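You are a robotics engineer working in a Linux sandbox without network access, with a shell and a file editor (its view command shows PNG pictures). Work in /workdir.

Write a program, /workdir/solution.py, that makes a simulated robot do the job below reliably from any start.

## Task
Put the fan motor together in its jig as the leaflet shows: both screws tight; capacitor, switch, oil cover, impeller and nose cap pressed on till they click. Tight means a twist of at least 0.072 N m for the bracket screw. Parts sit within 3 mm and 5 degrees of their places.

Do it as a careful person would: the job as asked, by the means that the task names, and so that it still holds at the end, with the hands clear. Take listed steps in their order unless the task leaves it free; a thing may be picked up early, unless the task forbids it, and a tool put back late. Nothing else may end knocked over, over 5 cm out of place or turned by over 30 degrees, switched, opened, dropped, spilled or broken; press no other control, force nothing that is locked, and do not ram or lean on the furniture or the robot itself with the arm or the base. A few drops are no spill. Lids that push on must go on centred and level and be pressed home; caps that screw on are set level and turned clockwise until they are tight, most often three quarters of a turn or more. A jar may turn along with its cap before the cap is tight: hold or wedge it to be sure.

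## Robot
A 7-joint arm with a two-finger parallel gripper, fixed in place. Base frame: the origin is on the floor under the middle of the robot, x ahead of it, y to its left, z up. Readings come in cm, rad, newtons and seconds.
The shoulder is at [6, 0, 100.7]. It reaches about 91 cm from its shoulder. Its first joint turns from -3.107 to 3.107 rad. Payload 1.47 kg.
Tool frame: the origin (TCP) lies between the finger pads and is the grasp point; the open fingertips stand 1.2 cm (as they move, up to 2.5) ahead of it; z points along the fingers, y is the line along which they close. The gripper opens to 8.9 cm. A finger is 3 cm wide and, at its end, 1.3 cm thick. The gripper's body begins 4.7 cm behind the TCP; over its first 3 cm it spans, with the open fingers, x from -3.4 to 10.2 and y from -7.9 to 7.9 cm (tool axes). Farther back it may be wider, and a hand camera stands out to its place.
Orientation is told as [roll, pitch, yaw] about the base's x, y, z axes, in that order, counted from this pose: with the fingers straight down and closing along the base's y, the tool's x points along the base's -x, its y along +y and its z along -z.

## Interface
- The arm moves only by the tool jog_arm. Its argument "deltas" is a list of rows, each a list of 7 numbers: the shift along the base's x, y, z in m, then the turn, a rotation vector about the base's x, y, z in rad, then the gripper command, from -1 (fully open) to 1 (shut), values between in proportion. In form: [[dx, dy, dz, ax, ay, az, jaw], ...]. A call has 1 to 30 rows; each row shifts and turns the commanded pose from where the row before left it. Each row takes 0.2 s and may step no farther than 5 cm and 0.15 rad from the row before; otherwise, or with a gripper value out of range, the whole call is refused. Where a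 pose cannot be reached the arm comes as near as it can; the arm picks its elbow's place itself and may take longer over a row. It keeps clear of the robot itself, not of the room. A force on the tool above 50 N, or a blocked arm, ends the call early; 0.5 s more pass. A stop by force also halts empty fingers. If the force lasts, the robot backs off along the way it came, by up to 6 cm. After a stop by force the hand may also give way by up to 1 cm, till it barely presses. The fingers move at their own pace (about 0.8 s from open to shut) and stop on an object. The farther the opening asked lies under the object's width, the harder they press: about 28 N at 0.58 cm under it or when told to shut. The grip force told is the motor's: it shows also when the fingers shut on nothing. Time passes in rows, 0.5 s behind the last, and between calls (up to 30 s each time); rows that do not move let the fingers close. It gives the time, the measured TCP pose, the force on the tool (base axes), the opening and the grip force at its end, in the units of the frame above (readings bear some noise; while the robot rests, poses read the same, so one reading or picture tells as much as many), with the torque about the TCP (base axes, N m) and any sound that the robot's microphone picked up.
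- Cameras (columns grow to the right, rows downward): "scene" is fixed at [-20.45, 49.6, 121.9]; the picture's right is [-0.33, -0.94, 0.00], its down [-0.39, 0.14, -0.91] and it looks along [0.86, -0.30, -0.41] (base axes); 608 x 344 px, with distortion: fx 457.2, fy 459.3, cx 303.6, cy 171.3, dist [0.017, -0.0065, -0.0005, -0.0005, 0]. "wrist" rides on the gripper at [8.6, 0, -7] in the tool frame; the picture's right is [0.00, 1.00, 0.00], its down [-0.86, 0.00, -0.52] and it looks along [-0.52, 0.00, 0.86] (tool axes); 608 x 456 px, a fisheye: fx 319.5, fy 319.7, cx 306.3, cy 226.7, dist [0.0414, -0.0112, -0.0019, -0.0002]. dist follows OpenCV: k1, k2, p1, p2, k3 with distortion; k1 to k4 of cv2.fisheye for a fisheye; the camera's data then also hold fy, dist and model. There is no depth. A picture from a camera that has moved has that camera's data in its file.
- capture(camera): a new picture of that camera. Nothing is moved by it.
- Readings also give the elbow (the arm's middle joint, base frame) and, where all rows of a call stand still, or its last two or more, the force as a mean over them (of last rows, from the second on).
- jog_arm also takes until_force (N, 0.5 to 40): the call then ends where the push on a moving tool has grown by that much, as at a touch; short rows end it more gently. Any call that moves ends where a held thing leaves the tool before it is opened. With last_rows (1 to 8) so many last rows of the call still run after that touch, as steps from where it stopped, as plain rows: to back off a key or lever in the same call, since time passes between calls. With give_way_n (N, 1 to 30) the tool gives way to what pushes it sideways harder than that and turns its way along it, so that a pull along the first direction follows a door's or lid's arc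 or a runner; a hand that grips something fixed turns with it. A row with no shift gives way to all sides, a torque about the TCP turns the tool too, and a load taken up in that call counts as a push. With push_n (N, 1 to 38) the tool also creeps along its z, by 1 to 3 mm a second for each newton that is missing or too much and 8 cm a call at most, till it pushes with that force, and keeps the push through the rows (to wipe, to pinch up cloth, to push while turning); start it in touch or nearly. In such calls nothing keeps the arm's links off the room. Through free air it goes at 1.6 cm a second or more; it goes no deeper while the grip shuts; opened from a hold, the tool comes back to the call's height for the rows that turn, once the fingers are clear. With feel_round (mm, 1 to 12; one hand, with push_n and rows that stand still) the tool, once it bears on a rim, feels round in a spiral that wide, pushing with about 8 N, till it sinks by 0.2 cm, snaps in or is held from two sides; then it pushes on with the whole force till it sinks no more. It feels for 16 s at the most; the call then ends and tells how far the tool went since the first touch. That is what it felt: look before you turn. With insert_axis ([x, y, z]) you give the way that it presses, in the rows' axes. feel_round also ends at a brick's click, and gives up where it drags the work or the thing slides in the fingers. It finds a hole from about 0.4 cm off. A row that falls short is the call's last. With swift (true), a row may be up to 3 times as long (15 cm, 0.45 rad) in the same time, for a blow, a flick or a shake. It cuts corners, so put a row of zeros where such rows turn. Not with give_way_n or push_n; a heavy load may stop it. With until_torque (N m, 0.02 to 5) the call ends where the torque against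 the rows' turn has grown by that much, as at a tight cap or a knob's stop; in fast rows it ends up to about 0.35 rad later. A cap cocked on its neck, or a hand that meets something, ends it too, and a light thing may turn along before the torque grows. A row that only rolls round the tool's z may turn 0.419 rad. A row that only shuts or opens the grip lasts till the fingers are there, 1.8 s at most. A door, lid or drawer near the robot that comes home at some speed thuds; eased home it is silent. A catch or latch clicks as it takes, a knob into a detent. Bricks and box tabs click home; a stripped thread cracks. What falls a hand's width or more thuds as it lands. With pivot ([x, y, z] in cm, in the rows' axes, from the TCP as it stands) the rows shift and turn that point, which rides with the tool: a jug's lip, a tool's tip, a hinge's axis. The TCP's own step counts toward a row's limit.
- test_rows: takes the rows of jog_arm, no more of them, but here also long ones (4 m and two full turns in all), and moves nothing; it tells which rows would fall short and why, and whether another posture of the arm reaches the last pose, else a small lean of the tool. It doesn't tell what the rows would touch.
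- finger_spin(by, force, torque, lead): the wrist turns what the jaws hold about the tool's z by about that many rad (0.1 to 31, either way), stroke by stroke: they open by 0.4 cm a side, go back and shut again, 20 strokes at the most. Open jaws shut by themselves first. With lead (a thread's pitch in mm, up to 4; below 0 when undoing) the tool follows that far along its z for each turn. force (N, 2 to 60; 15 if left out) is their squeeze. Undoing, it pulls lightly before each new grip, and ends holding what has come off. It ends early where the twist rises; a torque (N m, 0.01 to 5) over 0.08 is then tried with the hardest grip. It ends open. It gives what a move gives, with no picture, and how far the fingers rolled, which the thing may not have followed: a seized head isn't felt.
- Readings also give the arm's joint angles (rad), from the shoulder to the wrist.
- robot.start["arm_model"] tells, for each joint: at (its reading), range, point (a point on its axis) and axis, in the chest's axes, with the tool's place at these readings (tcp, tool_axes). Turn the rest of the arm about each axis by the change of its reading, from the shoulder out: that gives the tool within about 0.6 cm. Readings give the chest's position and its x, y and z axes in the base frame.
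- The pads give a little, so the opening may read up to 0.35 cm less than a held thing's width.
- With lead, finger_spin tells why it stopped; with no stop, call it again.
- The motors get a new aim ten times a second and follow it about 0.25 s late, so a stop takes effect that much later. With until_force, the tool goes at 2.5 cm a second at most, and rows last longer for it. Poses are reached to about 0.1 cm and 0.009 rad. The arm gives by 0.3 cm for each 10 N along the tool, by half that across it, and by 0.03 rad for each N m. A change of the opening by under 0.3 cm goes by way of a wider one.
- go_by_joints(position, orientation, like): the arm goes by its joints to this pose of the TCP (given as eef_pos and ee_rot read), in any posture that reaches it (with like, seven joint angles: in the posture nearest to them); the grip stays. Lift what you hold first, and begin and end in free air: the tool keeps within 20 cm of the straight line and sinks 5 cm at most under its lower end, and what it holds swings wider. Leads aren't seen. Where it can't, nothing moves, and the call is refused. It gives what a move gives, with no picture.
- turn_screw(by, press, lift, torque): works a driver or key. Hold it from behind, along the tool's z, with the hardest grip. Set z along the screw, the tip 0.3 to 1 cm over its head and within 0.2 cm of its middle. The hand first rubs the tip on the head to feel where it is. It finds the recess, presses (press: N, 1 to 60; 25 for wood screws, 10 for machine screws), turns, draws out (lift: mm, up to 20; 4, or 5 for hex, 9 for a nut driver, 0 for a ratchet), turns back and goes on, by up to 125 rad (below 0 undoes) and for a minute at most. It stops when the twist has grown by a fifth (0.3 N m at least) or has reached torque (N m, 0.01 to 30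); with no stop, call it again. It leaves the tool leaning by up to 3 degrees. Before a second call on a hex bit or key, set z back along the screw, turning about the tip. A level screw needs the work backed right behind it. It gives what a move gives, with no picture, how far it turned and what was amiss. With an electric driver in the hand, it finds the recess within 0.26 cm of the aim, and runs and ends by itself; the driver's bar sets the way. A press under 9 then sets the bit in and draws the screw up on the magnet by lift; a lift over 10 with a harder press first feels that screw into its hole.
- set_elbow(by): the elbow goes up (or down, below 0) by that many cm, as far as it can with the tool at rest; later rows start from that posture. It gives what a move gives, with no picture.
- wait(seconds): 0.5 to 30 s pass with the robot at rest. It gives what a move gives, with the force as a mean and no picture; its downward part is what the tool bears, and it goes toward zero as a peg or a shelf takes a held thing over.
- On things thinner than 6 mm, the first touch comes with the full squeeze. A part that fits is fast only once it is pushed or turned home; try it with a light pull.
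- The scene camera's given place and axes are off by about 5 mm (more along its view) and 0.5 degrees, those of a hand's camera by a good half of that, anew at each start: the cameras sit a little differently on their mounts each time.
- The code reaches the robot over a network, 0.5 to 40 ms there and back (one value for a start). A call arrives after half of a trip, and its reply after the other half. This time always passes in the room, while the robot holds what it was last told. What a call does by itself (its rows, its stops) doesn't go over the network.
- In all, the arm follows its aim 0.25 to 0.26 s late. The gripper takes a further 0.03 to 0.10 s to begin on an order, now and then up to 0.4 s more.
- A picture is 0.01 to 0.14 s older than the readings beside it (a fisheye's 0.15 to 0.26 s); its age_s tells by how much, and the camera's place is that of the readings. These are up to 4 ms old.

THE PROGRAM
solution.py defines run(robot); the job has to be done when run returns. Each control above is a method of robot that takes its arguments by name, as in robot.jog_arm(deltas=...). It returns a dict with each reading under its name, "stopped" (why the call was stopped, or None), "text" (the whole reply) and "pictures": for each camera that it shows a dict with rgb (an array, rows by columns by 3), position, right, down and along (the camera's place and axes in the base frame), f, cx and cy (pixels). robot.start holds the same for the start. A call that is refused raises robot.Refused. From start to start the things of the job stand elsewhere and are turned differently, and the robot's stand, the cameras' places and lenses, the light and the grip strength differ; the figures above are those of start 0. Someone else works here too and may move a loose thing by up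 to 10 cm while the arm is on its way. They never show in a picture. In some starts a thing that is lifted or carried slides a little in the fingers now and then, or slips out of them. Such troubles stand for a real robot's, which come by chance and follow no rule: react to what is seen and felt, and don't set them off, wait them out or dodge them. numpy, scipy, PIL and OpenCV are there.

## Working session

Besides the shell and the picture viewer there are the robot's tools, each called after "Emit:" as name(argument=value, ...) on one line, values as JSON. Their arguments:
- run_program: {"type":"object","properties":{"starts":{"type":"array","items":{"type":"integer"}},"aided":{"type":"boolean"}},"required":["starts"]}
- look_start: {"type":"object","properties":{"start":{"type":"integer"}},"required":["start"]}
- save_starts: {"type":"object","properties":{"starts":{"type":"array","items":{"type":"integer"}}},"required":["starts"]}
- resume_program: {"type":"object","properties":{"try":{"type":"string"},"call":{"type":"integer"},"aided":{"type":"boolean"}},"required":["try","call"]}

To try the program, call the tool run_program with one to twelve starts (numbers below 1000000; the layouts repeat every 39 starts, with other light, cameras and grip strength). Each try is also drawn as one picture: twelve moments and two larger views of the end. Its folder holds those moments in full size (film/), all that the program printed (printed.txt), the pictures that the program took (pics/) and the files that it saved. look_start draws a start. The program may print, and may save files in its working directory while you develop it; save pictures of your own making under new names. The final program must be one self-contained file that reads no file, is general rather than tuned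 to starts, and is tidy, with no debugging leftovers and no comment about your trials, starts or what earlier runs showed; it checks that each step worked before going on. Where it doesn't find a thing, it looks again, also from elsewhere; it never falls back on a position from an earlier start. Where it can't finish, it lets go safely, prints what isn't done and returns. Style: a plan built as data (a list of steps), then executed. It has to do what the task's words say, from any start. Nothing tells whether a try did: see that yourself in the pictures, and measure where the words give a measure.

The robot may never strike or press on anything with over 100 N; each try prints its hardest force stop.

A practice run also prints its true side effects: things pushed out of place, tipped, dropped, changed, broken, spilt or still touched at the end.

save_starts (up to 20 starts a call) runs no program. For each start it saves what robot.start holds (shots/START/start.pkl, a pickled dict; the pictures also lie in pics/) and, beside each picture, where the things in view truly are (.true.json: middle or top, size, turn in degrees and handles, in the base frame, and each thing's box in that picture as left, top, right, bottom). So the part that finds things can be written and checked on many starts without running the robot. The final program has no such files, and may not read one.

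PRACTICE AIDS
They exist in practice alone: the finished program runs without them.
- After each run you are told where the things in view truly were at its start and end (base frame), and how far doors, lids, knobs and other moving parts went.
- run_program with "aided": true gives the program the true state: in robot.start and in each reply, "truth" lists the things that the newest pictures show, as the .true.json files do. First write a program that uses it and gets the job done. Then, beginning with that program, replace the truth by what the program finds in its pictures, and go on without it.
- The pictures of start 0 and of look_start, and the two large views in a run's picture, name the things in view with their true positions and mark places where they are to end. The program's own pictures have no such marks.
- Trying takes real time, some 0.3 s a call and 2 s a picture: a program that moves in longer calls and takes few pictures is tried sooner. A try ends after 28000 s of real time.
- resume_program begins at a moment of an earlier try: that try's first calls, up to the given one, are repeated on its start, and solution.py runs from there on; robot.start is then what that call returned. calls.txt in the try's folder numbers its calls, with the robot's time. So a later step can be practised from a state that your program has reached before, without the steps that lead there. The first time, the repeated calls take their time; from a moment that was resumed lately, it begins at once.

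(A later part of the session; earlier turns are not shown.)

```bash
cd /workdir; ls; wc -l src/*.py
```

```text
dev
pics
runs
shots
solution.py
src
start0
tmp
tools_caps.py
tools_sheet.py
   261 src/10_geometry.py
   121 src/20_kit.py
   207 src/30_arm.py
    58 src/35_relief.py
   133 src/40_view.py
   150 src/50_fit.py
   175 src/55_find.py
   242 src/60_grips.py
   261 src/70_cell.py
   544 src/80_work.py
    33 src/90_plan.py
  2185 total
```

```bash
cd /workdir; sed -n 1,420p src/80_work.py
```

```text
# ---------------------------------------------------------------- handling parts

@dataclass(frozen=True)
class Fitting:
    """Puts a part on the motor. Its place is told from another part's axis and from the jig's plate."""
    part: str
    on: str
    place: tuple
    depth: float                # how far above its place it first meets the motor
    drop: float = 0.0           # how far above its place it is let go
    shaft: float = None         # down to this height it follows the rotor's shaft, however that leans
    finish: str = None          # "click" or "run down"
    snug: float = 0.0           # from this height above its place it takes a push
    straddle: float = 0.0       # the fingers' opening for pressing it


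@dataclass(frozen=True)
class Tightening:
    """Tightens screws with a screwdriver to a twist in N m, and lays it back."""
    part: str
    screws: tuple
    twist: float


PLATE = TABLE + 1.2
SCREW_TRAVEL, HEAD, SNUG = 0.5, 0.36, 0.04
STROKE, ASTRIDE = 90 * DEG, 1.7     # the hand's roll in one stroke on a screw, and its opening between strokes
PECKS = np.concatenate([np.zeros((2, 3))] + [radius * ring(np.arange(count) * step * DEG) for radius, count, step in
                                             ((0.06, 3, 120), (0.11, 6, 60), (0.18, 8, 135), (0.26, 9, 160))])


class Hands:
    """Takes parts, carries them and sets them down."""

    def __init__(self, cell):
        self.cell, self.arm = cell, cell.arm
        self.transfer, self.down = None, EZ     # how the part was taken, and which way was down in the tool's axes
        self.outline = None                     # its edges as the camera saw them then

    def site(self, kind, place, without, fits=FITS):
        if kind.reversible and place[2, 2] < -0.5:
            place = place @ pose(kind.middle, turn(np.pi * EY)) @ pose(-kind.middle)
        return Site(kind, place, self.cell.relief(*without), self.arm.chain, fits)

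    def pick(self, thing, transfer):
        """Takes a thing as a transfer tells, after a last look from just above it."""
        cell, arm, fit_, width = self.cell, self.arm, transfer.fits[0], transfer.grips.width
        thing.pose, grip = transfer.poses[0], transfer.grip @ pose(fit_.aside * EY)
        arm.grip(fit_.opening(width))
        cell.travel(thing.pose @ grip @ pose(-2.5 * EZ))
        view = cell.view()
        share = fit([thing], [view], cell.others(thing), (0.04, 0.04, 0, 0, 0, 0.02), (5, 4, 3, 3), worth=6)
        if cell.gone(thing, [view]) or share < 0.15:
            raise Trouble(f"the {thing.name} has moved")
        goal = thing.pose @ grip
        if arm.jog(goal, 0.15, until_force=4) and norm(arm.tool[:3, 3] - goal[:3, 3]) > 0.15:
            raise Trouble(f"the fingers met something beside the {thing.name}")
        arm.trim(goal, 0.06, 2)
        hold = inverse(arm.tool) @ thing.pose
        hold[1, 3] = inverse(transfer.grip)[1, 3]
        arm.grip(0)
        if not width - 0.45 - 0.7 * transfer.grips.endwise < arm.opening < width + 0.2 or arm.opening < 0.12:
            raise Trouble(f"the fingers did not close on the {thing.name}")
        cell.held, cell.hold, self.transfer, self.down = thing, hold, transfer, -arm.tool[2, :3]
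        view, gripped = cell.view(), Thing(thing.name, thing.kind, arm.tool @ hold)
        slack = (0.2 if fit_.aside else 0.07, 0.05, 0.04, 0, 0, 0.015)
        fit([gripped], [view], cell.others(), slack, (6, 5, 4, 3, 3, 3), self.hold_axes(-EZ), self.pinch, 6)
        cell.hold, self.outline = inverse(arm.tool) @ gripped.pose, traced(gripped, view, cell.others())
        if arm.jog(shifted(arm.aim, 2.5 * EZ), 0.3, until_force=12):
            raise Trouble(f"the {thing.name} is stuck")
        self.check_hold()

    @property
    def pinch(self):
        return apply(self.arm.tool, EZ * (fingertip(self.arm.opening) - 0.5))

    def hold_axes(self, down):
        across = self.arm.tool[:3, 1]
        down = unit(down - across * (down @ across))
        return np.c_[cross(across, down), across, down]

    def check_hold(self):
        """Looks how the part sits in the fingers: as it did, or slid down between them, or swung round."""
        cell, view = self.cell, self.cell.view()
        thing, tool = cell.held, self.arm.tool

        def tried(slack, down=-EZ, slide=0.0, twist=0.0):
            axes = self.hold_axes(down)
            place = nudged(tool @ cell.hold, np.r_[axes[:, 2] * slide, axes[:, 1] * twist], self.pinch)
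            trial = Thing(thing.name, thing.kind, place, self.outline)
            return fit([trial], [view], cell.others(), slack, (5, 4, 3, 2, 2, 2), axes, self.pinch, 12), trial.pose

        steady = tried((0.02, 0.02, 0.01, 0, 0, 0.005))[0]
        slid, place = max((tried((0.03, 0.03, 0.3, 0, 0, 0.01), down, slide)
                           for down in (-EZ, tool[:3, :3] @ self.down) for slide in (0.2, 0.6, 1.1)), key=first)
        swung = max(tried((0.1, 0.05, 0.3, 0.01, 0.2, 0.03), -EZ, *start)[0]
                    for start in product((0, 0.5), (-0.5, -0.2, 0.2, 0.5)))
        has_slid = slid > 1.2 * steady
        firm = (slid if has_slid else steady) > max(0.2, 0.65 * swung) and self.arm.opening > 0.12
        if firm:
            cell.hold, self.down = inverse(tool) @ place if has_slid else cell.hold, -tool[2, :3]
        return firm

    def height_over(self, place):
        return (self.arm.tool @ self.cell.hold)[2, 3] - place[2, 3]

    def let_go(self, opening):
        """Opens the fingers and draws them back."""
        cell, arm = self.cell, self.arm
        cell.held.pose, cell.held = arm.tool @ cell.hold, None
        arm.grip(opening)
        arm.jog(arm.aim @ pose(-2.5 * EZ), 0.5)

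    def set_down(self, place, opening):
        """Sets the held part on the bench."""
        cell, arm = self.cell, self.arm
        cell.travel(shifted(place, 2 * EZ) @ inverse(cell.hold))
        self.check_hold()
        arm.jog(shifted(place, 0.5 * EZ) @ inverse(cell.hold), 0.3, until_force=4)
        if not arm.jog(shifted(arm.aim, -2 * EZ), 0.08, until_force=2.5):
            raise Trouble(f"the {cell.held.name} did not meet the bench")
        self.let_go(opening)

    def set_aside(self):
        """Sets the held part down on a free stretch of the bench: as it can lie, or else as it is held."""
        cell, grips, index = self.cell, self.transfer.grips, np.array([self.transfer.index])
        for rests in (None, [(self.arm.tool @ inverse(self.transfer.grip))[:3, :3]]):
            for sites in spare_sites(cell.held.kind, cell.relief(), self.arm.chain, rests=rests):
                cost, which, fit_, site = min(((*site.best(grips, index)[:, 0], site) for site in sites),
                                              key=first, default=(np.inf, 0, 0, None))
                if cost < np.inf:
                    return self.set_down(site.poses[int(which)], FITS[int(fit_)].opening(grips.width))
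        raise Trouble(f"there is no place to put the {cell.held.name} down")

    def push(self, force, depth):
        """Pushes down with a force, by a depth at most. Returns how far the hand sank."""
        before = self.arm.tool[2, 3]
        self.arm.jog(shifted(self.arm.aim, -EZ * (depth + 0.03 * force)), 0.06, until_force=force)
        return before - self.arm.tool[2, 3]

    def lower(self, path, step):
        """Lowers the held part along a path of its poses, feeling round wherever it bears too early."""
        cell, arm, end, clicks = self.cell, self.arm, path[-1], self.arm.clicks
        tools = [place @ inverse(cell.hold) for place in path]
        if not step.drop:
            tools.append(shifted(tools[-1], -0.45 * EZ))
        heights = [tool[2, 3] for tool in tools][::-1]
        offset, centre, lowest, pecks = 0 * EZ, 0 * EZ, np.inf, 0
        arm.jog(tools[0], 0.3, until_force=4)
        arm.trim(tools[0])
        while pecks < len(PECKS):
            ahead = [tool for tool in tools if tool[2, 3] < arm.aim[2, 3] - 0.02]
            touched = any(arm.jog(shifted(tool, offset), 0.08, until_force=3) for tool in ahead)
            height = self.height_over(end)
            if step.snug and height < step.snug and arm.clicks == clicks:
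                if self.push(9, height + 0.2) > 0.085 or height < 0.25 or step.shaft is not None:
                    if arm.clicks == clicks:
                        self.push(20, self.height_over(end) + 0.4)
                    if arm.clicks > clicks or step.shaft is not None:
                        return
                    break
            if not touched or height < 0.17 or arm.clicks > clicks:
                return
            if height < lowest - 0.25:
                centre, lowest, pecks = offset, height, 0
            rise = 0.3 if step.snug else 0.18
            offset, pecks, z = centre + PECKS[pecks], pecks + 1, arm.tool[2, 3] + rise
            again = pose([np.interp(z, heights, [tool[i, 3] for tool in tools][::-1]) for i in (0, 1)] + [z], tools[0][:3, :3])
            arm.jog(shifted(arm.aim, rise * EZ))
            arm.jog(shifted(again, offset))
            arm.trim(shifted(again, offset), 0.035, 1)
        raise Trouble(f"the {step.part} does not go in")

    def upright_pose(self, point, opening, without, bearings):
        """A pose for the upright hand with its fingertips at a point, with the most room round it."""
        tools = pose(point + EZ * fingertip(opening), aimed(np.array(bearings), 0.0))
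        joints, strain = self.arm.chain.strains(tools)
        room = sum(self.cell.relief(*without).headroom(tools, hand_points(opening), margin) > -0.25 for margin in (0, 0.3, 0.8))
        merit = np.where(np.abs(joints[:, 6]) < 2.1, room - 0.2 * strain, -9)
        if merit.max() < 0.5:
            raise Trouble("the hand has no room over the motor")
        return tools[merit.argmax()]

    def press(self, thing, step, seat):
        """Presses a part from above till it clicks. Tells whether it did."""
        arm, clicks, opening = self.arm, self.arm.clicks, step.straddle
        skin = thing.kind.shape.skin(0.1)
        top = apply(seat, EZ * skin[np.abs(skin[:, 1]) >= opening / 2, 2].max())
        bearings = heading(self.cell.things["foot bracket"].pose) + np.arange(4) * 90 * DEG
        goal = self.upright_pose(top, opening, [thing, self.cell.things["rotor"]][:1 + (not opening)], bearings)
        arm.grip(opening)
        self.cell.travel(shifted(goal, (thing.pose[2, 3] - seat[2, 3] + 1.5) * EZ))
        arm.trim(arm.aim)
        arm.jog(shifted(goal, -0.5 * EZ), 0.08, until_force=3)
        for force in (18, 28, 38):
            if arm.clicks == clicks:
                self.push(force, thing.pose[2, 3] - seat[2, 3] + 0.3)
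                arm.jog(shifted(arm.tool, 0.3 * EZ))
        arm.jog(shifted(arm.aim, 2 * EZ))
        return arm.clicks > clicks

    def feel(self, goal, opening):
        """Brings the fingertips down near a pose till they touch. Returns how far above the pose's they are then."""
        arm = self.arm
        arm.grip(opening)
        arm.jog(shifted(goal, 0.4 * EZ), 0.3, until_force=3)
        if not arm.jog(shifted(goal, -0.7 * EZ), 0.05, until_force=2.5):
            raise Trouble("the fingertips feel nothing")
        return arm.tool[2, 3] - goal[2, 3] + fingertip(ASTRIDE) - fingertip(opening)

    def wind(self, start, strokes):
        """Turns a screw by some strokes of the fingertips, and then tries it. Tells whether it resists."""
        arm = self.arm
        for count in (strokes, 0):
            arm.grip(ASTRIDE)
            arm.jog(start)
            arm.trim(start)
            arm.ratchet(STROKE, count)
        arm.grip(0)
        if arm.opening < 0.3:
            raise Lost("there is no screw between the fingertips")
        return arm.jog(start @ pose(yaw=STROKE), until_torque=SNUG)

    def run_down(self, screw):
        """Turns a screw in with the fingertips. Tells whether its head has come down on the bracket."""
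        cell, arm, bracket = self.cell, self.arm, self.cell.things["top bracket"]
        spot = np.r_[screw.pose[:2, 3], apply(bracket.pose, 1.33 * EZ)[2]]
        middle = self.upright_pose(spot, ASTRIDE, [screw], heading(bracket.pose) + np.array([0, np.pi]))
        arm.grip(ASTRIDE + 0.6)
        cell.travel(shifted(middle, 1.5 * EZ))
        for strokes in (12, 9, 3, 3, 3, 6, 6, 6):
            arm.trim(arm.aim)
            level = self.feel(middle, ASTRIDE + 0.6)
            if level > 0.35:
                raise Trouble(f"the fingers do not come down beside the {screw.name}")
            arm.jog(shifted(middle, (level + 0.2) * EZ))
            try:
                resists = self.wind(shifted(middle, (level + 0.03) * EZ) @ pose(yaw=-STROKE / 2), strokes)
            except Slip:
                resists = True
            arm.grip(ASTRIDE)
            arm.jog(shifted(arm.aim, 0.3 * EZ))
            arm.jog(shifted(middle, 1.5 * EZ))
            if resists:
                head = self.feel(shifted(middle, (level + 0.6) * EZ), 0.1) + 0.6
                arm.jog(shifted(middle, 1.5 * EZ))
                if head < HEAD + 0.12:
                    return True
        return False

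    def sight_driver(self):
        """Fits the held screwdriver anew, as it may have slid or swung between the fingers."""
        cell, view, tool = self.cell, self.cell.view(), self.arm.tool
        axes, trials = self.hold_axes(-EZ), []
        for slide, twist in product((0, 0.5, 1.1), (0, -0.04, 0.04, -0.1, 0.1)):
            place = nudged(tool @ cell.hold, np.r_[axes[:, 2] * slide, axes[:, 1] * twist], self.pinch)
            trial = Thing(cell.held.name, SCREWDRIVER, place)
            share = fit([trial], [view], cell.others(), (0.1, 0.05, 0.25, 0.015, 0.04, 0), (8, 6, 4, 3, 2, 1.5, 1, 1),
                        axes, self.pinch, 30)
            trials.append((share * (1 if slide or twist else 1.1), trial.pose))
        share, place = max(trials, key=first)
        if share < 0.12:
            raise Trouble("the screwdriver does not sit in the fingers as it should")
        cell.hold, self.down = inverse(tool) @ place, -tool[2, :3]

    def easiest_stroke(self, upright):
        """The held screwdriver's poses in the clockwise stroke, of over a quarter turn, that the arm makes most easily."""
        tools = upright @ pose(yaw=np.arange(31) * 15 * DEG) @ inverse(self.cell.hold)
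        joints, strain = self.arm.chain.strains(tools)
        strain[~self.cell.clear(shifted(tools, 7 * EZ), joints, 1.0)] = np.inf
        jumps = np.abs(np.diff(joints, axis=0)).max(1)
        costs = np.array([strain[i:i + 8].max() + 4 * jumps[i:i + 7].max() for i in range(24)])
        if costs.min() > 6:
            raise NoWay("the hand cannot go round the screw")
        return upright @ pose(yaw=(15 * costs.argmin() + np.linspace(0, 105, 29)) * DEG)

    def tighten(self, screw, twist):
        """Turns a screw with the held screwdriver, the hand going round its tip. Tells whether it took a twist."""
        cell, arm = self.cell, self.arm
        stroke = self.easiest_stroke(driver_on(screw))
        cell.travel(shifted(stroke[0], 1.5 * EZ) @ inverse(cell.hold))
        for offset in PECKS[:8]:
            self.sight_driver()
            tip, start = apply(cell.hold, DRIVER_TIP), shifted(stroke[0], offset + 0.4 * EZ) @ inverse(cell.hold)
            arm.jog(start, 0.3, until_force=4)
            arm.trim(start, point=tip)
            arm.jog(shifted(start, -1.2 * EZ), 0.06, until_force=3)
            self.push(9, 0.4)
            sunk = shifted(stroke, offset + EZ * (apply(arm.aim, tip) - apply(stroke[0], DRIVER_TIP))[2])
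            tight = arm.follow(sunk @ inverse(cell.hold), until_torque=twist)
            arm.jog(shifted(arm.aim, 1.5 * EZ), 0.3)
            if tight:
                return True
            arm.follow(shifted(stroke[::-2], 1.5 * EZ) @ inverse(cell.hold))
        return False


def driver_on(screw):
    """The screwdriver's pose, upright with its tip on a screw's head."""
    return pose(apply(screw.pose, 1.99 * EZ), turn(np.pi * EX)) @ pose(-DRIVER_TIP)


# ---------------------------------------------------------------- the assembly

class Assembly:
    """Carries out steps, each till it is seen to be done."""

    def __init__(self, robot):
        self.cell = Cell(robot)
        self.arm, self.hands = self.cell.arm, Hands(self.cell)
        self.shunned, self.fast = {}, set()         # grips that failed, and parts that have clicked or been screwed down
        self.clicks = 0                             # the clicks that were heard before the last part was put on
        self.tight, self.home = set(), None         # screws that have taken their twist, and where the screwdriver lay

    def seat(self, step):
        things = self.cell.things
        yaw = heading(things["jig" if step.on == "jig" else "foot bracket"].pose)
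        return pose((*things[step.on].pose[:2, 3], PLATE), yaw=yaw) @ pose(step.place)

    def path(self, step, axes):
        """A part's poses on its way down to where it is let go."""
        seat, heights = self.seat(step), [step.depth + 0.35, step.drop]
        if step.shaft is not None:
            heights[1:1] = [h for h in (step.shaft, step.shaft - 0.4) if h > step.drop]
        path = []
        for height in heights:
            place = seat[:3, 3] + height * EZ
            if step.shaft is not None and height >= step.shaft:
                foot, axis = self.cell.things["rotor"].pose[:3, [3, 2]].T
                place = foot + axis * (place[2] - foot[2]) / axis[2]
            path.append(pose(place, axes))
        return path

    def plan(self, thing, goal, without=()):
        """The next transfer that brings a thing nearer to a pose, as if some things were not there,
        and whether it ends there."""
        start = self.hands.site(thing.kind, thing.pose, [thing, *without], FITS + DRAWING_FITS)
        end = self.hands.site(thing.kind, goal, [thing, *without])
        return plan_transfer(thing.kind, start, end, self.shunned.get(thing.name, ()))

    def plan_removal(self, thing, avoided):
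        """A transfer that takes a thing to a free stretch of the bench, away from some points."""
        start = self.hands.site(thing.kind, thing.pose, [thing], FITS + DRAWING_FITS)
        for sites in spare_sites(thing.kind, self.cell.relief(), self.arm.chain, avoided):
            best = Transfer()
            for site in sorted(sites, key=lambda site: abs(site.poses[0, 2, 2] - start.poses[0, 2, 2]))[:12]:
                found = best_transfer(thing.kind, start, site, best.cost - 0.3, self.shunned.get(thing.name, ()))
                best = found if found.grips else best
            if best.grips:
                return best
        return Transfer()

    def obstacle(self, thing, goal, cost):
        """A loose part whose removal makes a thing's transfer possible or much easier, or None."""
        spots = np.array([thing.middle, apply(goal, thing.kind.middle)])
        near = [(norm((other.middle - spots)[:, :2]).min() - 0.5 * other.kind.size, other) for other in self.cell.loose
                if other is not thing and other.kind is not SCREWDRIVER]
        near = [other for gap, other in sorted(near, key=first) if gap < 12]
        if not near or self.plan(thing, goal, near)[0].cost > min(cost - 1.5, 99):
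            return None
        movable = []
        for other in near[:5]:
            if self.plan_removal(other, spots).grips:
                movable.append(other)
                if self.plan(thing, goal, [other])[0].cost < min(cost - 1.5, 99):
                    return other
        return movable[0] if movable and cost == np.inf else None

    def take(self, thing, transfer):
        try:
            self.hands.pick(thing, transfer)
        except Trouble:
            self.shunned.setdefault(thing.name, []).append(transfer.grip)
            raise

    def fetch(self, thing, goal):
        """Makes the next move that brings a thing nearer to a pose. Once the hand holds it for that pose,
        returns the transfer."""
        cell = self.cell
        for other in [other for other in cell.loose if other is not thing and cell.gone(other, cell.seen)]:
            cell.locate(other.name)
        bare, skin = Relief(cell.bench, cell.room.leaflet), thing.kind.shape.skin(0.3)
        obstacle = next((other for other in cell.loose if other is not thing and other.kind is not SCREWDRIVER
                         and bare.adding([other]).headroom(shifted(goal, 0.2 * EZ), skin, 0.3) < 0), None)
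        transfer, direct = (Transfer(), False) if obstacle else self.plan(thing, goal)
        if not obstacle and transfer.cost > 4.5:
            obstacle = self.obstacle(thing, goal, transfer.cost)
        if obstacle:
            avoided = np.array([thing.middle, apply(goal, thing.kind.middle)])
            thing = cell.locate(obstacle.name)
            transfer, direct = self.plan_removal(thing, avoided), False
        if not transfer.grips:
            transfer, direct = self.plan_removal(thing, [thing.middle]), False
        if not transfer.grips:
            raise Trouble(f"there is no way to take the {thing.name}")
        self.take(thing, transfer)
        if direct:
            return transfer
        self.hands.set_down(transfer.poses[1], transfer.opening(1))
        return None

    def put_on(self, thing, step, transfer):
        """Brings the held part down on its place and lets it go."""
        cell, arm, hands = self.cell, self.arm, self.hands
        path = self.path(step, transfer.poses[1][:3, :3])
        cell.travel(shifted(path[0], 1.2 * EZ) @ inverse(cell.hold))
        if not hands.check_hold():
            raise Trouble(f"the {thing.name} does not sit in the fingers as it should")
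        self.clicks = arm.clicks
        hands.lower(path, step)
        cell.fitted.append(thing)
        hands.let_go(transfer.opening(1))

    def follow_motor(self, views, parts):
        """Fits the parts that are on the motor to some views: the foot bracket has play in the jig."""
        others, before = self.cell.others(), parts[0].pose
        fit(parts[:1], views, others, (0.2, 0.2, 0, 0, 0, 0.04), (6, 4, 3, 2, 1.5, 1, 1))
        for part in parts[1:]:
```

```bash
cd /workdir; sed -n 420,560p src/80_work.py; cat src/90_plan.py; cat src/30_arm.py
```

```text
        for part in parts[1:]:
            part.pose = parts[0].pose @ inverse(before) @ part.pose
            if part.kind is ROTOR:
                fit([part], views, others, (0.03, 0.03, 0, 0.05, 0.05, 0), (6, 4, 3, 2, 1.5, 1), about=part.pose[:3, 3])
            else:
                fit([part], views, others, (0.05, 0.05, 0, 0, 0, 0.01), (2, 1.5, 1))

    def inspect(self, step):
        """Looks at the motor from two sides, or more while in doubt. Tells whether the step's part is in its place."""
        cell, thing = self.cell, self.cell.things[step.part]
        spot, folds = apply(self.seat(step), thing.kind.middle), thing.kind.folds or np.inf
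        views = cell.look_round(spot, 19, 1, cell.fitted)
        while len(views) < 4:
            views.append(cell.look_at(spot, 19, unlike=views, without=cell.fitted))
            if cell.fitted[0] is not thing:
                self.follow_motor(views, cell.fitted[:-1])
            seat, trials = self.seat(step), []
            spin = heading(thing.pose) - wrap(heading(thing.pose) - heading(seat), 2 * np.pi / min(folds, 360))
            for height in np.arange(-SCREW_TRAVEL * (thing.kind is SCREW), step.depth + 0.3, 0.5):
                trial = Thing(thing.name, thing.kind, pose(seat[:3, 3] + height * EZ, yaw=spin))
                share = fit([trial], views, cell.others(thing), (0.15, 0.15, 0.3, 0.05, 0.05, 0.05), (5, 4, 3, 2, 1.5, 1))
                off = inverse(seat) @ trial.pose
                placed = norm(off[:2, 3]) < 0.3 and off[2, 2] > np.cos(8 * DEG) and off[2, 3] < max(0.35, step.snug)
                trials.append((share * colour_match(trial, views, cell.others(thing)) * (1 + 0.15 * placed), placed, trial))
            score, placed, trial = max(trials, key=first)
            if placed and score > 0.14:
                break
        cell.seen, placed = views, placed and score > 0.1
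        if thing.kind is SCREW or (thing in self.fast and not placed):
            thing.pose = pose(seat[:3, 3], yaw=spin)
            return True
        if score > 0.1:
            thing.pose = trial.pose
        if placed and thing.kind is not ROTOR and thing.pose[2, 3] < seat[2, 3] + 0.35:
            thing.pose = pose((*thing.pose[:2, 3], seat[2, 3]), yaw=heading(thing.pose))
        return placed

    def finish(self, step):
        """Checks a part that has been let go on the motor and makes it fast. Tells whether it is done."""
        thing = self.cell.things[step.part]
        if step.finish == "click" and self.arm.clicks > self.clicks:
            self.fast.add(thing)
        if not self.inspect(step):
            raise Lost(f"the {thing.name} is not in its place")
        if step.finish == "click" and thing not in self.fast:
            self.hands.press(thing, step, self.seat(step))
            return False
        if step.finish == "run down":
            if not self.hands.run_down(thing):
                return False
            self.fast.add(thing)
            self.inspect(step)
            thing.pose = shifted(thing.pose, -SCREW_TRAVEL * EZ)
        return True

    def fit_part(self, step):
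        """Makes the next move with a part. Tells whether it is fast in its place."""
        if self.cell.things.get(step.part) not in self.cell.fitted:
            thing = self.cell.locate(step.part)
            transfer = self.fetch(thing, shifted(self.seat(step), step.drop * EZ))
            if not transfer:
                return False
            self.put_on(thing, step, transfer)
        return self.finish(step)

    def use_driver(self, step):
        """Makes the next move with the screwdriver. Tells whether the screws are tight and it is back in its place."""
        slack = [self.cell.things[name] for name in step.screws if name not in self.tight]
        driver = self.cell.locate(step.part)
        self.home = driver.pose if self.home is None else self.home
        if not slack and norm(apply(driver.pose - self.home, [0 * EZ, DRIVER_TIP])).max() < 2:
            return True
        if transfer := self.fetch(driver, driver_on(slack[0]) if slack else self.home):
            for screw in slack:
                if self.hands.tighten(screw, step.twist):
                    self.tight.add(screw.name)
            end = 0 if slack else 1
            self.hands.set_down(transfer.poses[end], transfer.opening(end))
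        return False

    def recover(self):
        """Frees the hand after trouble."""
        cell, arm = self.cell, self.arm
        arm.call("wait", seconds=1.0)
        if cell.held and arm.opening > 0.12:
            self.hands.set_aside()
            return
        if cell.held:
            place = arm.tool @ cell.hold
            cell.held.pose = shifted(place, -EZ * cell.relief().headroom(place, cell.held.kind.shape.skin(0.3)))
            cell.held = None
        arm.grip(arm.opening + 0.8)
        arm.jog(arm.aim @ pose(-2 * EZ), 0.5)

    def carry_out(self, step):
        cell, troubles = self.cell, 0
        for _ in range(14):
            try:
                if troubles and cell.held:
                    self.recover()
                if self.use_driver(step) if isinstance(step, Tightening) else self.fit_part(step):
                    return
            except Trouble as trouble:
                thing, troubles = cell.things.get(step.part), troubles + 1
                print(f"{step.part}: {trouble}")
                if isinstance(trouble, Lost) and thing in cell.fitted and thing not in self.fast:
                    cell.fitted.remove(thing)
                if troubles > 6:
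                    raise
                if not cell.held:
                    self.recover()
        raise Trouble(f"the {step.part} will not stay in its place")

    def stand_clear(self):
        """Puts down what the hand holds and takes the hand away from the bench."""
        cell, arm = self.cell, self.arm
        if cell.held:
            with suppress(Trouble):
                self.recover()
        with suppress(Trouble):
            if cell.held:
                arm.jog(shifted(arm.aim, -EZ * ((arm.tool @ cell.hold)[2, 3] - TABLE)), 0.2, until_force=3)
                self.hands.let_go(arm.opening + 0.8)
            if cell.room:
                cell.travel(cell.bench @ pose((-2, -6, 24), aimed(90 * DEG, 0.0)))


# ---------------------------------------------------------------- the plan

PLAN = [
    Fitting("foot bracket", "jig", (0, 0, 0), 0.6),
    Fitting("switch", "foot bracket", (0, 4.6, 0.6), 0.7, finish="click", snug=0.95, straddle=0.9),
    Fitting("capacitor", "foot bracket", (0, -4.5, 0.6), 0.7, finish="click", snug=0.95),
    Fitting("plain bush", "foot bracket", (0, 0, 0.4), 0.8),
    Fitting("stator", "foot bracket", (0, 0, 1.35), 3.8),
    Fitting("rotor", "plain bush", (0, 0, 0.45), 4.4),
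    Fitting("spacer", "rotor", (0, 0, 4.3), 6.8, drop=0.7, shaft=2.2),
    Fitting("top bracket", "foot bracket", (0, 0, 5.1), 6.0, shaft=4.6),
    Fitting("first screw", "top bracket", (-4, 0, 5.3), 1.15, finish="run down"),
    Fitting("second screw", "top bracket", (4, 0, 5.3), 1.15, finish="run down"),
    Tightening("screwdriver", ("first screw", "second screw"), 0.11),
    Fitting("flanged bush", "top bracket", (0, 0, 5.55), 5.5, shaft=1.6),
    Fitting("oil cover", "rotor", (0, 0, 6.45), 4.6, shaft=0, finish="click", snug=1.0, straddle=1.4),
    Fitting("impeller", "rotor", (0, 0, 7.8), 3.3, shaft=0, finish="click", snug=2.0, straddle=1.0),
    Fitting("nose cap", "rotor", (0, 0, 10.0), 1.1, shaft=0, finish="click", snug=0.6),
]


def run(robot):
    assembly, left = Assembly(robot), list(PLAN)
    try:
        assembly.cell.take_stock(assembly.cell.learn_bench())
        while left:
            assembly.carry_out(left[0])
            print(f"{left.pop(0).part}: done")
    except Trouble as trouble:
        print(f"Stopped: {trouble}. Not done: {', '.join(step.part for step in left)}.")
    assembly.stand_clear()


# ---------------------------------------------------------------- the arm and its hand

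WIDE_OPEN = 8.85
LENS = pose((8.6, 0, -7), turn(-31.2 * DEG * EY) @ turn(90 * DEG * EZ))


def fingertip(opening):
    """How far the fingertips stand ahead of the TCP."""
    return np.sqrt(5.5 ** 2 - (opening / 2 - 0.9035) ** 2) - 3.004


def aimed(bearing, tilt):
    """Tool axes with the camera's side towards a bearing and the fingers leaning that way by a tilt."""
    return turn(np.multiply.outer(bearing, EZ)) @ turn(np.multiply.outer(tilt, -EY)) @ np.diag([1.0, -1, -1])


@cache
def fingers(opening):
    side, tip = opening / 2, fingertip(opening)
    return Shape(mirrored([(-1.52, 1.52, side, side + 1.3, tip - 1.3, tip),
                           (-1.52, 1.52, side, side + 1.7, tip - 3.8, tip - 1.3),
                           (-1.52, 1.52, side + 0.3, min(side + 4.3, 4.9 + 0.68 * side), tip - 7, tip - 3.8)], axis=1))


PALM = Shape([(-3.5, 3.5, -6.3, 6.3, -15, -4.6), (3.5, 11.1, -2.8, 2.8, -14, -6.5), (-6, -3.5, -2, 2, -13.5, -9.8)],
             [(0, 0, 4.3, -28, -15)])
JOINT = Shape(balls=[(0, 5.7)])


@cache
def hand_points(opening):
    """Points on the hand, in the tool's axes."""
    return np.concatenate([fingers(opening).skin(0.5), PALM.skin(1.3)]).astype(np.float32)


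class Chain:
    """The arm's kinematics. Solutions twist the upper arm and the forearm as little as they can;
    where the last joint would meet its stop, the elbow swings to the left, away from the door."""

    ROLLS = -2.7, 2.45

    def __init__(self, start):
        model = start["arm_model"]
        chest = pose(start["chest position"], np.transpose(start["chest axes"]))
        self.home, self.range = np.array(model["at"]), np.array(model["range"])
        self.points, self.axes = apply(chest, model["point"]), unit(model["axis"]) @ chest[:3, :3].T
        self.tool = chest @ pose(model["tcp"], np.transpose(model["tool_axes"]))
        self.shoulder = self.points[0]

    def forward(self, joints):
        """The tool's poses, and the joints' places and axes, for rows of joint angles."""
        frame, points, axes = np.tile(np.eye(4), (len(joints), 1, 1)), [], []
        for point, axis, angle in zip(self.points, self.axes, (joints - self.home).T):
            points.append(apply(frame, point))
            axes.append(frame[:, :3, :3] @ axis)
            r = turn(np.outer(angle, axis))
            frame = frame @ pose(point - r @ point, r)
        return frame @ self.tool, np.stack(points, 1), np.stack(axes, 1)

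    def guess(self, tools):
        """Rough joint angles for tool poses, with the elbow up."""
        wrist = apply(tools, -25 * EZ) - self.shoulder
        bearing = np.arctan2(wrist[:, 1], wrist[:, 0])
        lift = ((norm(wrist[:, :2]) - 33) / 32).clip(-0.2, 1.2)
        ahead, left, up = (turn(np.outer(-bearing, EZ)) @ tools[:, :3, 2:3])[..., 0].T
        below = -ahead * np.cos(lift) - up * np.sin(lift)
        bend = np.copysign(np.arcsin(np.hypot(left, below).clip(0, 1)), below)
        twist = np.arctan2(left * np.sign(bend), np.abs(below) + 0.1)
        joints = np.c_[bearing, 0.4 + 0.3 * lift, 0 * lift, 2.4 - 0.7 * lift, twist, bend, 0 * lift]
        roll = self.forward(joints)[0][:, :3, :2].swapaxes(1, 2) @ tools[:, :3, :2]
        joints[:, 6] = np.arctan2(roll[:, 1, 0] - roll[:, 0, 1], roll[:, 0, 0] + roll[:, 1, 1])
        return joints

    def solve(self, tools, seed=None):
        """Joint angles for a stack of tool poses, and which of them the arm reaches."""
        joints = self.guess(tools) if seed is None else np.zeros((len(tools), 7)) + seed
        busy, miss, liked = np.arange(len(tools)), np.ones(len(tools)), np.eye(7)[6] * self.ROLLS[1]
        for _ in range(30):
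            if seed is None:
                joints[joints[:, 6] < self.ROLLS[0], 6] += 2 * np.pi
            reached, points, axes = self.forward(joints[busy])
            error = np.c_[(tools[busy, :3, 3] - reached[:, :3, 3]) / 30, turn_between(reached, tools[busy])]
            slope = np.concatenate([cross(axes, reached[:, None, :3, 3] - points) / 30, axes], 2)
            springs = np.array([0, 0, 8e-4, 0, 1.5e-4, 0, 0]) + np.outer(joints[busy, 6] > self.ROLLS[1], liked) * 2e-3
            pull = slope @ error[..., None] + (springs * (liked - joints[busy]))[..., None]
            step = np.linalg.solve(slope @ slope.swapaxes(1, 2) + (springs[..., None] + 3e-4) * np.eye(7), pull)[..., 0]
            size = np.abs(step).max(1)
            joints[busy] += step * np.minimum(1, 0.4 / (size + 1e-9))[:, None]
            miss[busy] = norm(error)
            busy = busy[size > 4e-3]
            if not len(busy):
                break
        return joints, (miss < 8e-3) & (joints[:, 3] > 0.5) & (self.leeway(joints) > 0.06)

    def leeway(self, joints):
        return np.minimum(joints - self.range[:, 0], self.range[:, 1] - joints).min(1)

    def strains(self, tools, seed=None):
        """Joint angles for tool poses, and how awkward they are; without end where they leave no room to move."""
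        joints, reached = self.solve(tools, seed)
        _, _, upper, elbow, fore, bend, roll = np.abs(joints).T
        easy = reached & (self.leeway(joints) > 0.18) & (elbow > 0.72) & (upper < 0.8) & (fore < 2.1) & (roll < 2.75)
        strain = 0.03 * roll + upper + 2 * (np.abs(elbow - 1.9) - 0.8).clip(0) + 4 * (0.9 - elbow).clip(0) + (0.25 - bend).clip(0)
        return joints, np.where(easy, strain, np.inf)

    def link_points(self, joints):
        """Points on the wrist, the elbow and the forearm, which bulges to one side at the wrist."""
        _, points, axes = self.forward(joints)
        wrist, elbow, along, bulge = points[:, 5], points[:, 3], axes[:, 4], points[:, 5] - 5.2 * axes[:, 5]
        middles = np.stack([wrist, bulge - along, bulge - 6 * along, bulge - 11 * along, wrist - 16 * along, elbow], 1)
        return (middles[:, :, None] + JOINT.skin(2.5)).reshape(len(joints), -1, 3)


class Arm:
    """Moves the arm and keeps its last readings."""

    READINGS = np.diag([-1.0, 1, -1])

    def __init__(self, robot):
        self.robot, self.chain, self.reply = robot, Chain(robot.start), robot.start
        self.aim, self.jaw, self.clicks = self.tool, -1.0, 0

    @property
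    def tool(self):
        return pose(self.reply["eef_pos"], Rotation.from_euler("xyz", self.reply["ee_rot"]).as_matrix() @ self.READINGS)

    @property
    def joints(self):
        return np.array(self.reply["joint angles"])

    @property
    def opening(self):
        return self.reply["gripper_width"]

    def call(self, control, **arguments):
        """Works a control. Tells whether it ended at the force or the torque that was asked."""
        try:
            self.reply = getattr(self.robot, control)(**arguments)
        except self.robot.Refused as refusal:
            raise NoWay(f"the robot refused: {refusal}") from None
        self.clicks += any(line.startswith("heard") and ("snap" in line or "click" in line)
                           for line in self.reply["text"].splitlines())
        stopped = self.reply["stopped"]
        if stopped:
            self.aim = self.tool
            if "asked" not in stopped:
                raise (Slip if "left the tool" in stopped else Trouble)(stopped)
        return bool(stopped)

    def follow(self, tools, **guards):
        """Moves through poses, one to a row. Tells whether a guard ended the move."""
        before = np.r_[[self.aim], tools[:-1]]
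        rows = np.c_[(tools - before)[:, :3, 3] / 100, turn_between(before, tools), [self.jaw] * len(tools)].tolist()
        for row in range(0, len(rows), 30):
            if self.call("jog_arm", deltas=rows[row:row + 30], **guards):
                return True
        self.aim = tools[-1]
        return False

    def jog(self, goal, step=3.0, **guards):
        """Moves in a straight line. Tells whether a guard ended the move."""
        count = np.ceil(max(1, norm((goal - self.aim)[:3, 3]) / step, norm(turn_between(self.aim, goal)) / 0.14))
        return self.follow(between(self.aim, goal, np.arange(1, count + 1) / count), **guards)

    def trim(self, goal, tolerance=0.04, tries=3, point=0 * EZ):
        """Takes out what a point in the tool's axes misses its place at a pose by."""
        for _ in range(tries):
            miss = apply(goal, point) - apply(self.tool, point)
            if np.abs(miss).max() < tolerance or norm(miss) > 0.5:
                break
            self.jog(shifted(self.aim, miss))
        self.aim = goal

    def swing(self, goal, joints, halvings=3):
        """Moves by the joints. A wide way, or one that the robot refuses, is taken by halves, at last straight."""
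        way = np.linspace(self.joints, joints, 9)
        tools = self.chain.forward(way)[0]
        places, angles = tools[:, :3, 3], roll_pitch_yaw(goal[:3, :3] @ self.READINGS)
        aside = places - np.linspace(places[0], places[-1], 9)
        if norm(aside).max() < 16 and places[:, 2].min() > places[[0, -1], 2].min() - 4:
            with suppress(NoWay):
                self.call("go_by_joints", position=goal[:3, 3].tolist(), orientation=angles.tolist(), like=joints.tolist())
                self.aim = goal
                return
        if halvings:
            self.swing(tools[4], way[4], halvings - 1)
            self.swing(goal, joints, halvings - 1)
        else:
            self.jog(goal, 2.0)

    def grip(self, opening):
        """Opens the fingers so far; at zero they squeeze."""
        self.jaw = float(np.clip(1 - (opening + 0.05) / 4.45, -1, 1)) if opening else 1.0
        self.call("jog_arm", deltas=[[0.0] * 6 + [self.jaw]])

    def ratchet(self, angle, strokes):
        """Shuts the fingers, rolls the hand, opens them as before and rolls back, so many times."""
        roll = np.r_[0, 0, 0, self.aim[:3, 2] * angle / 4]
        rows = [[*(roll * way).tolist(), jaw] for sign, jaw in ((1, 1.0), (-1, self.jaw)) for way in (0, *[sign] * 4)]
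        for done in range(0, strokes, 3):
            self.call("jog_arm", deltas=rows * min(3, strokes - done))

    def picture(self, camera="wrist"):
        self.call("wait", seconds=0.5)
        return self.robot.capture(camera=camera)["pictures"][camera]
```

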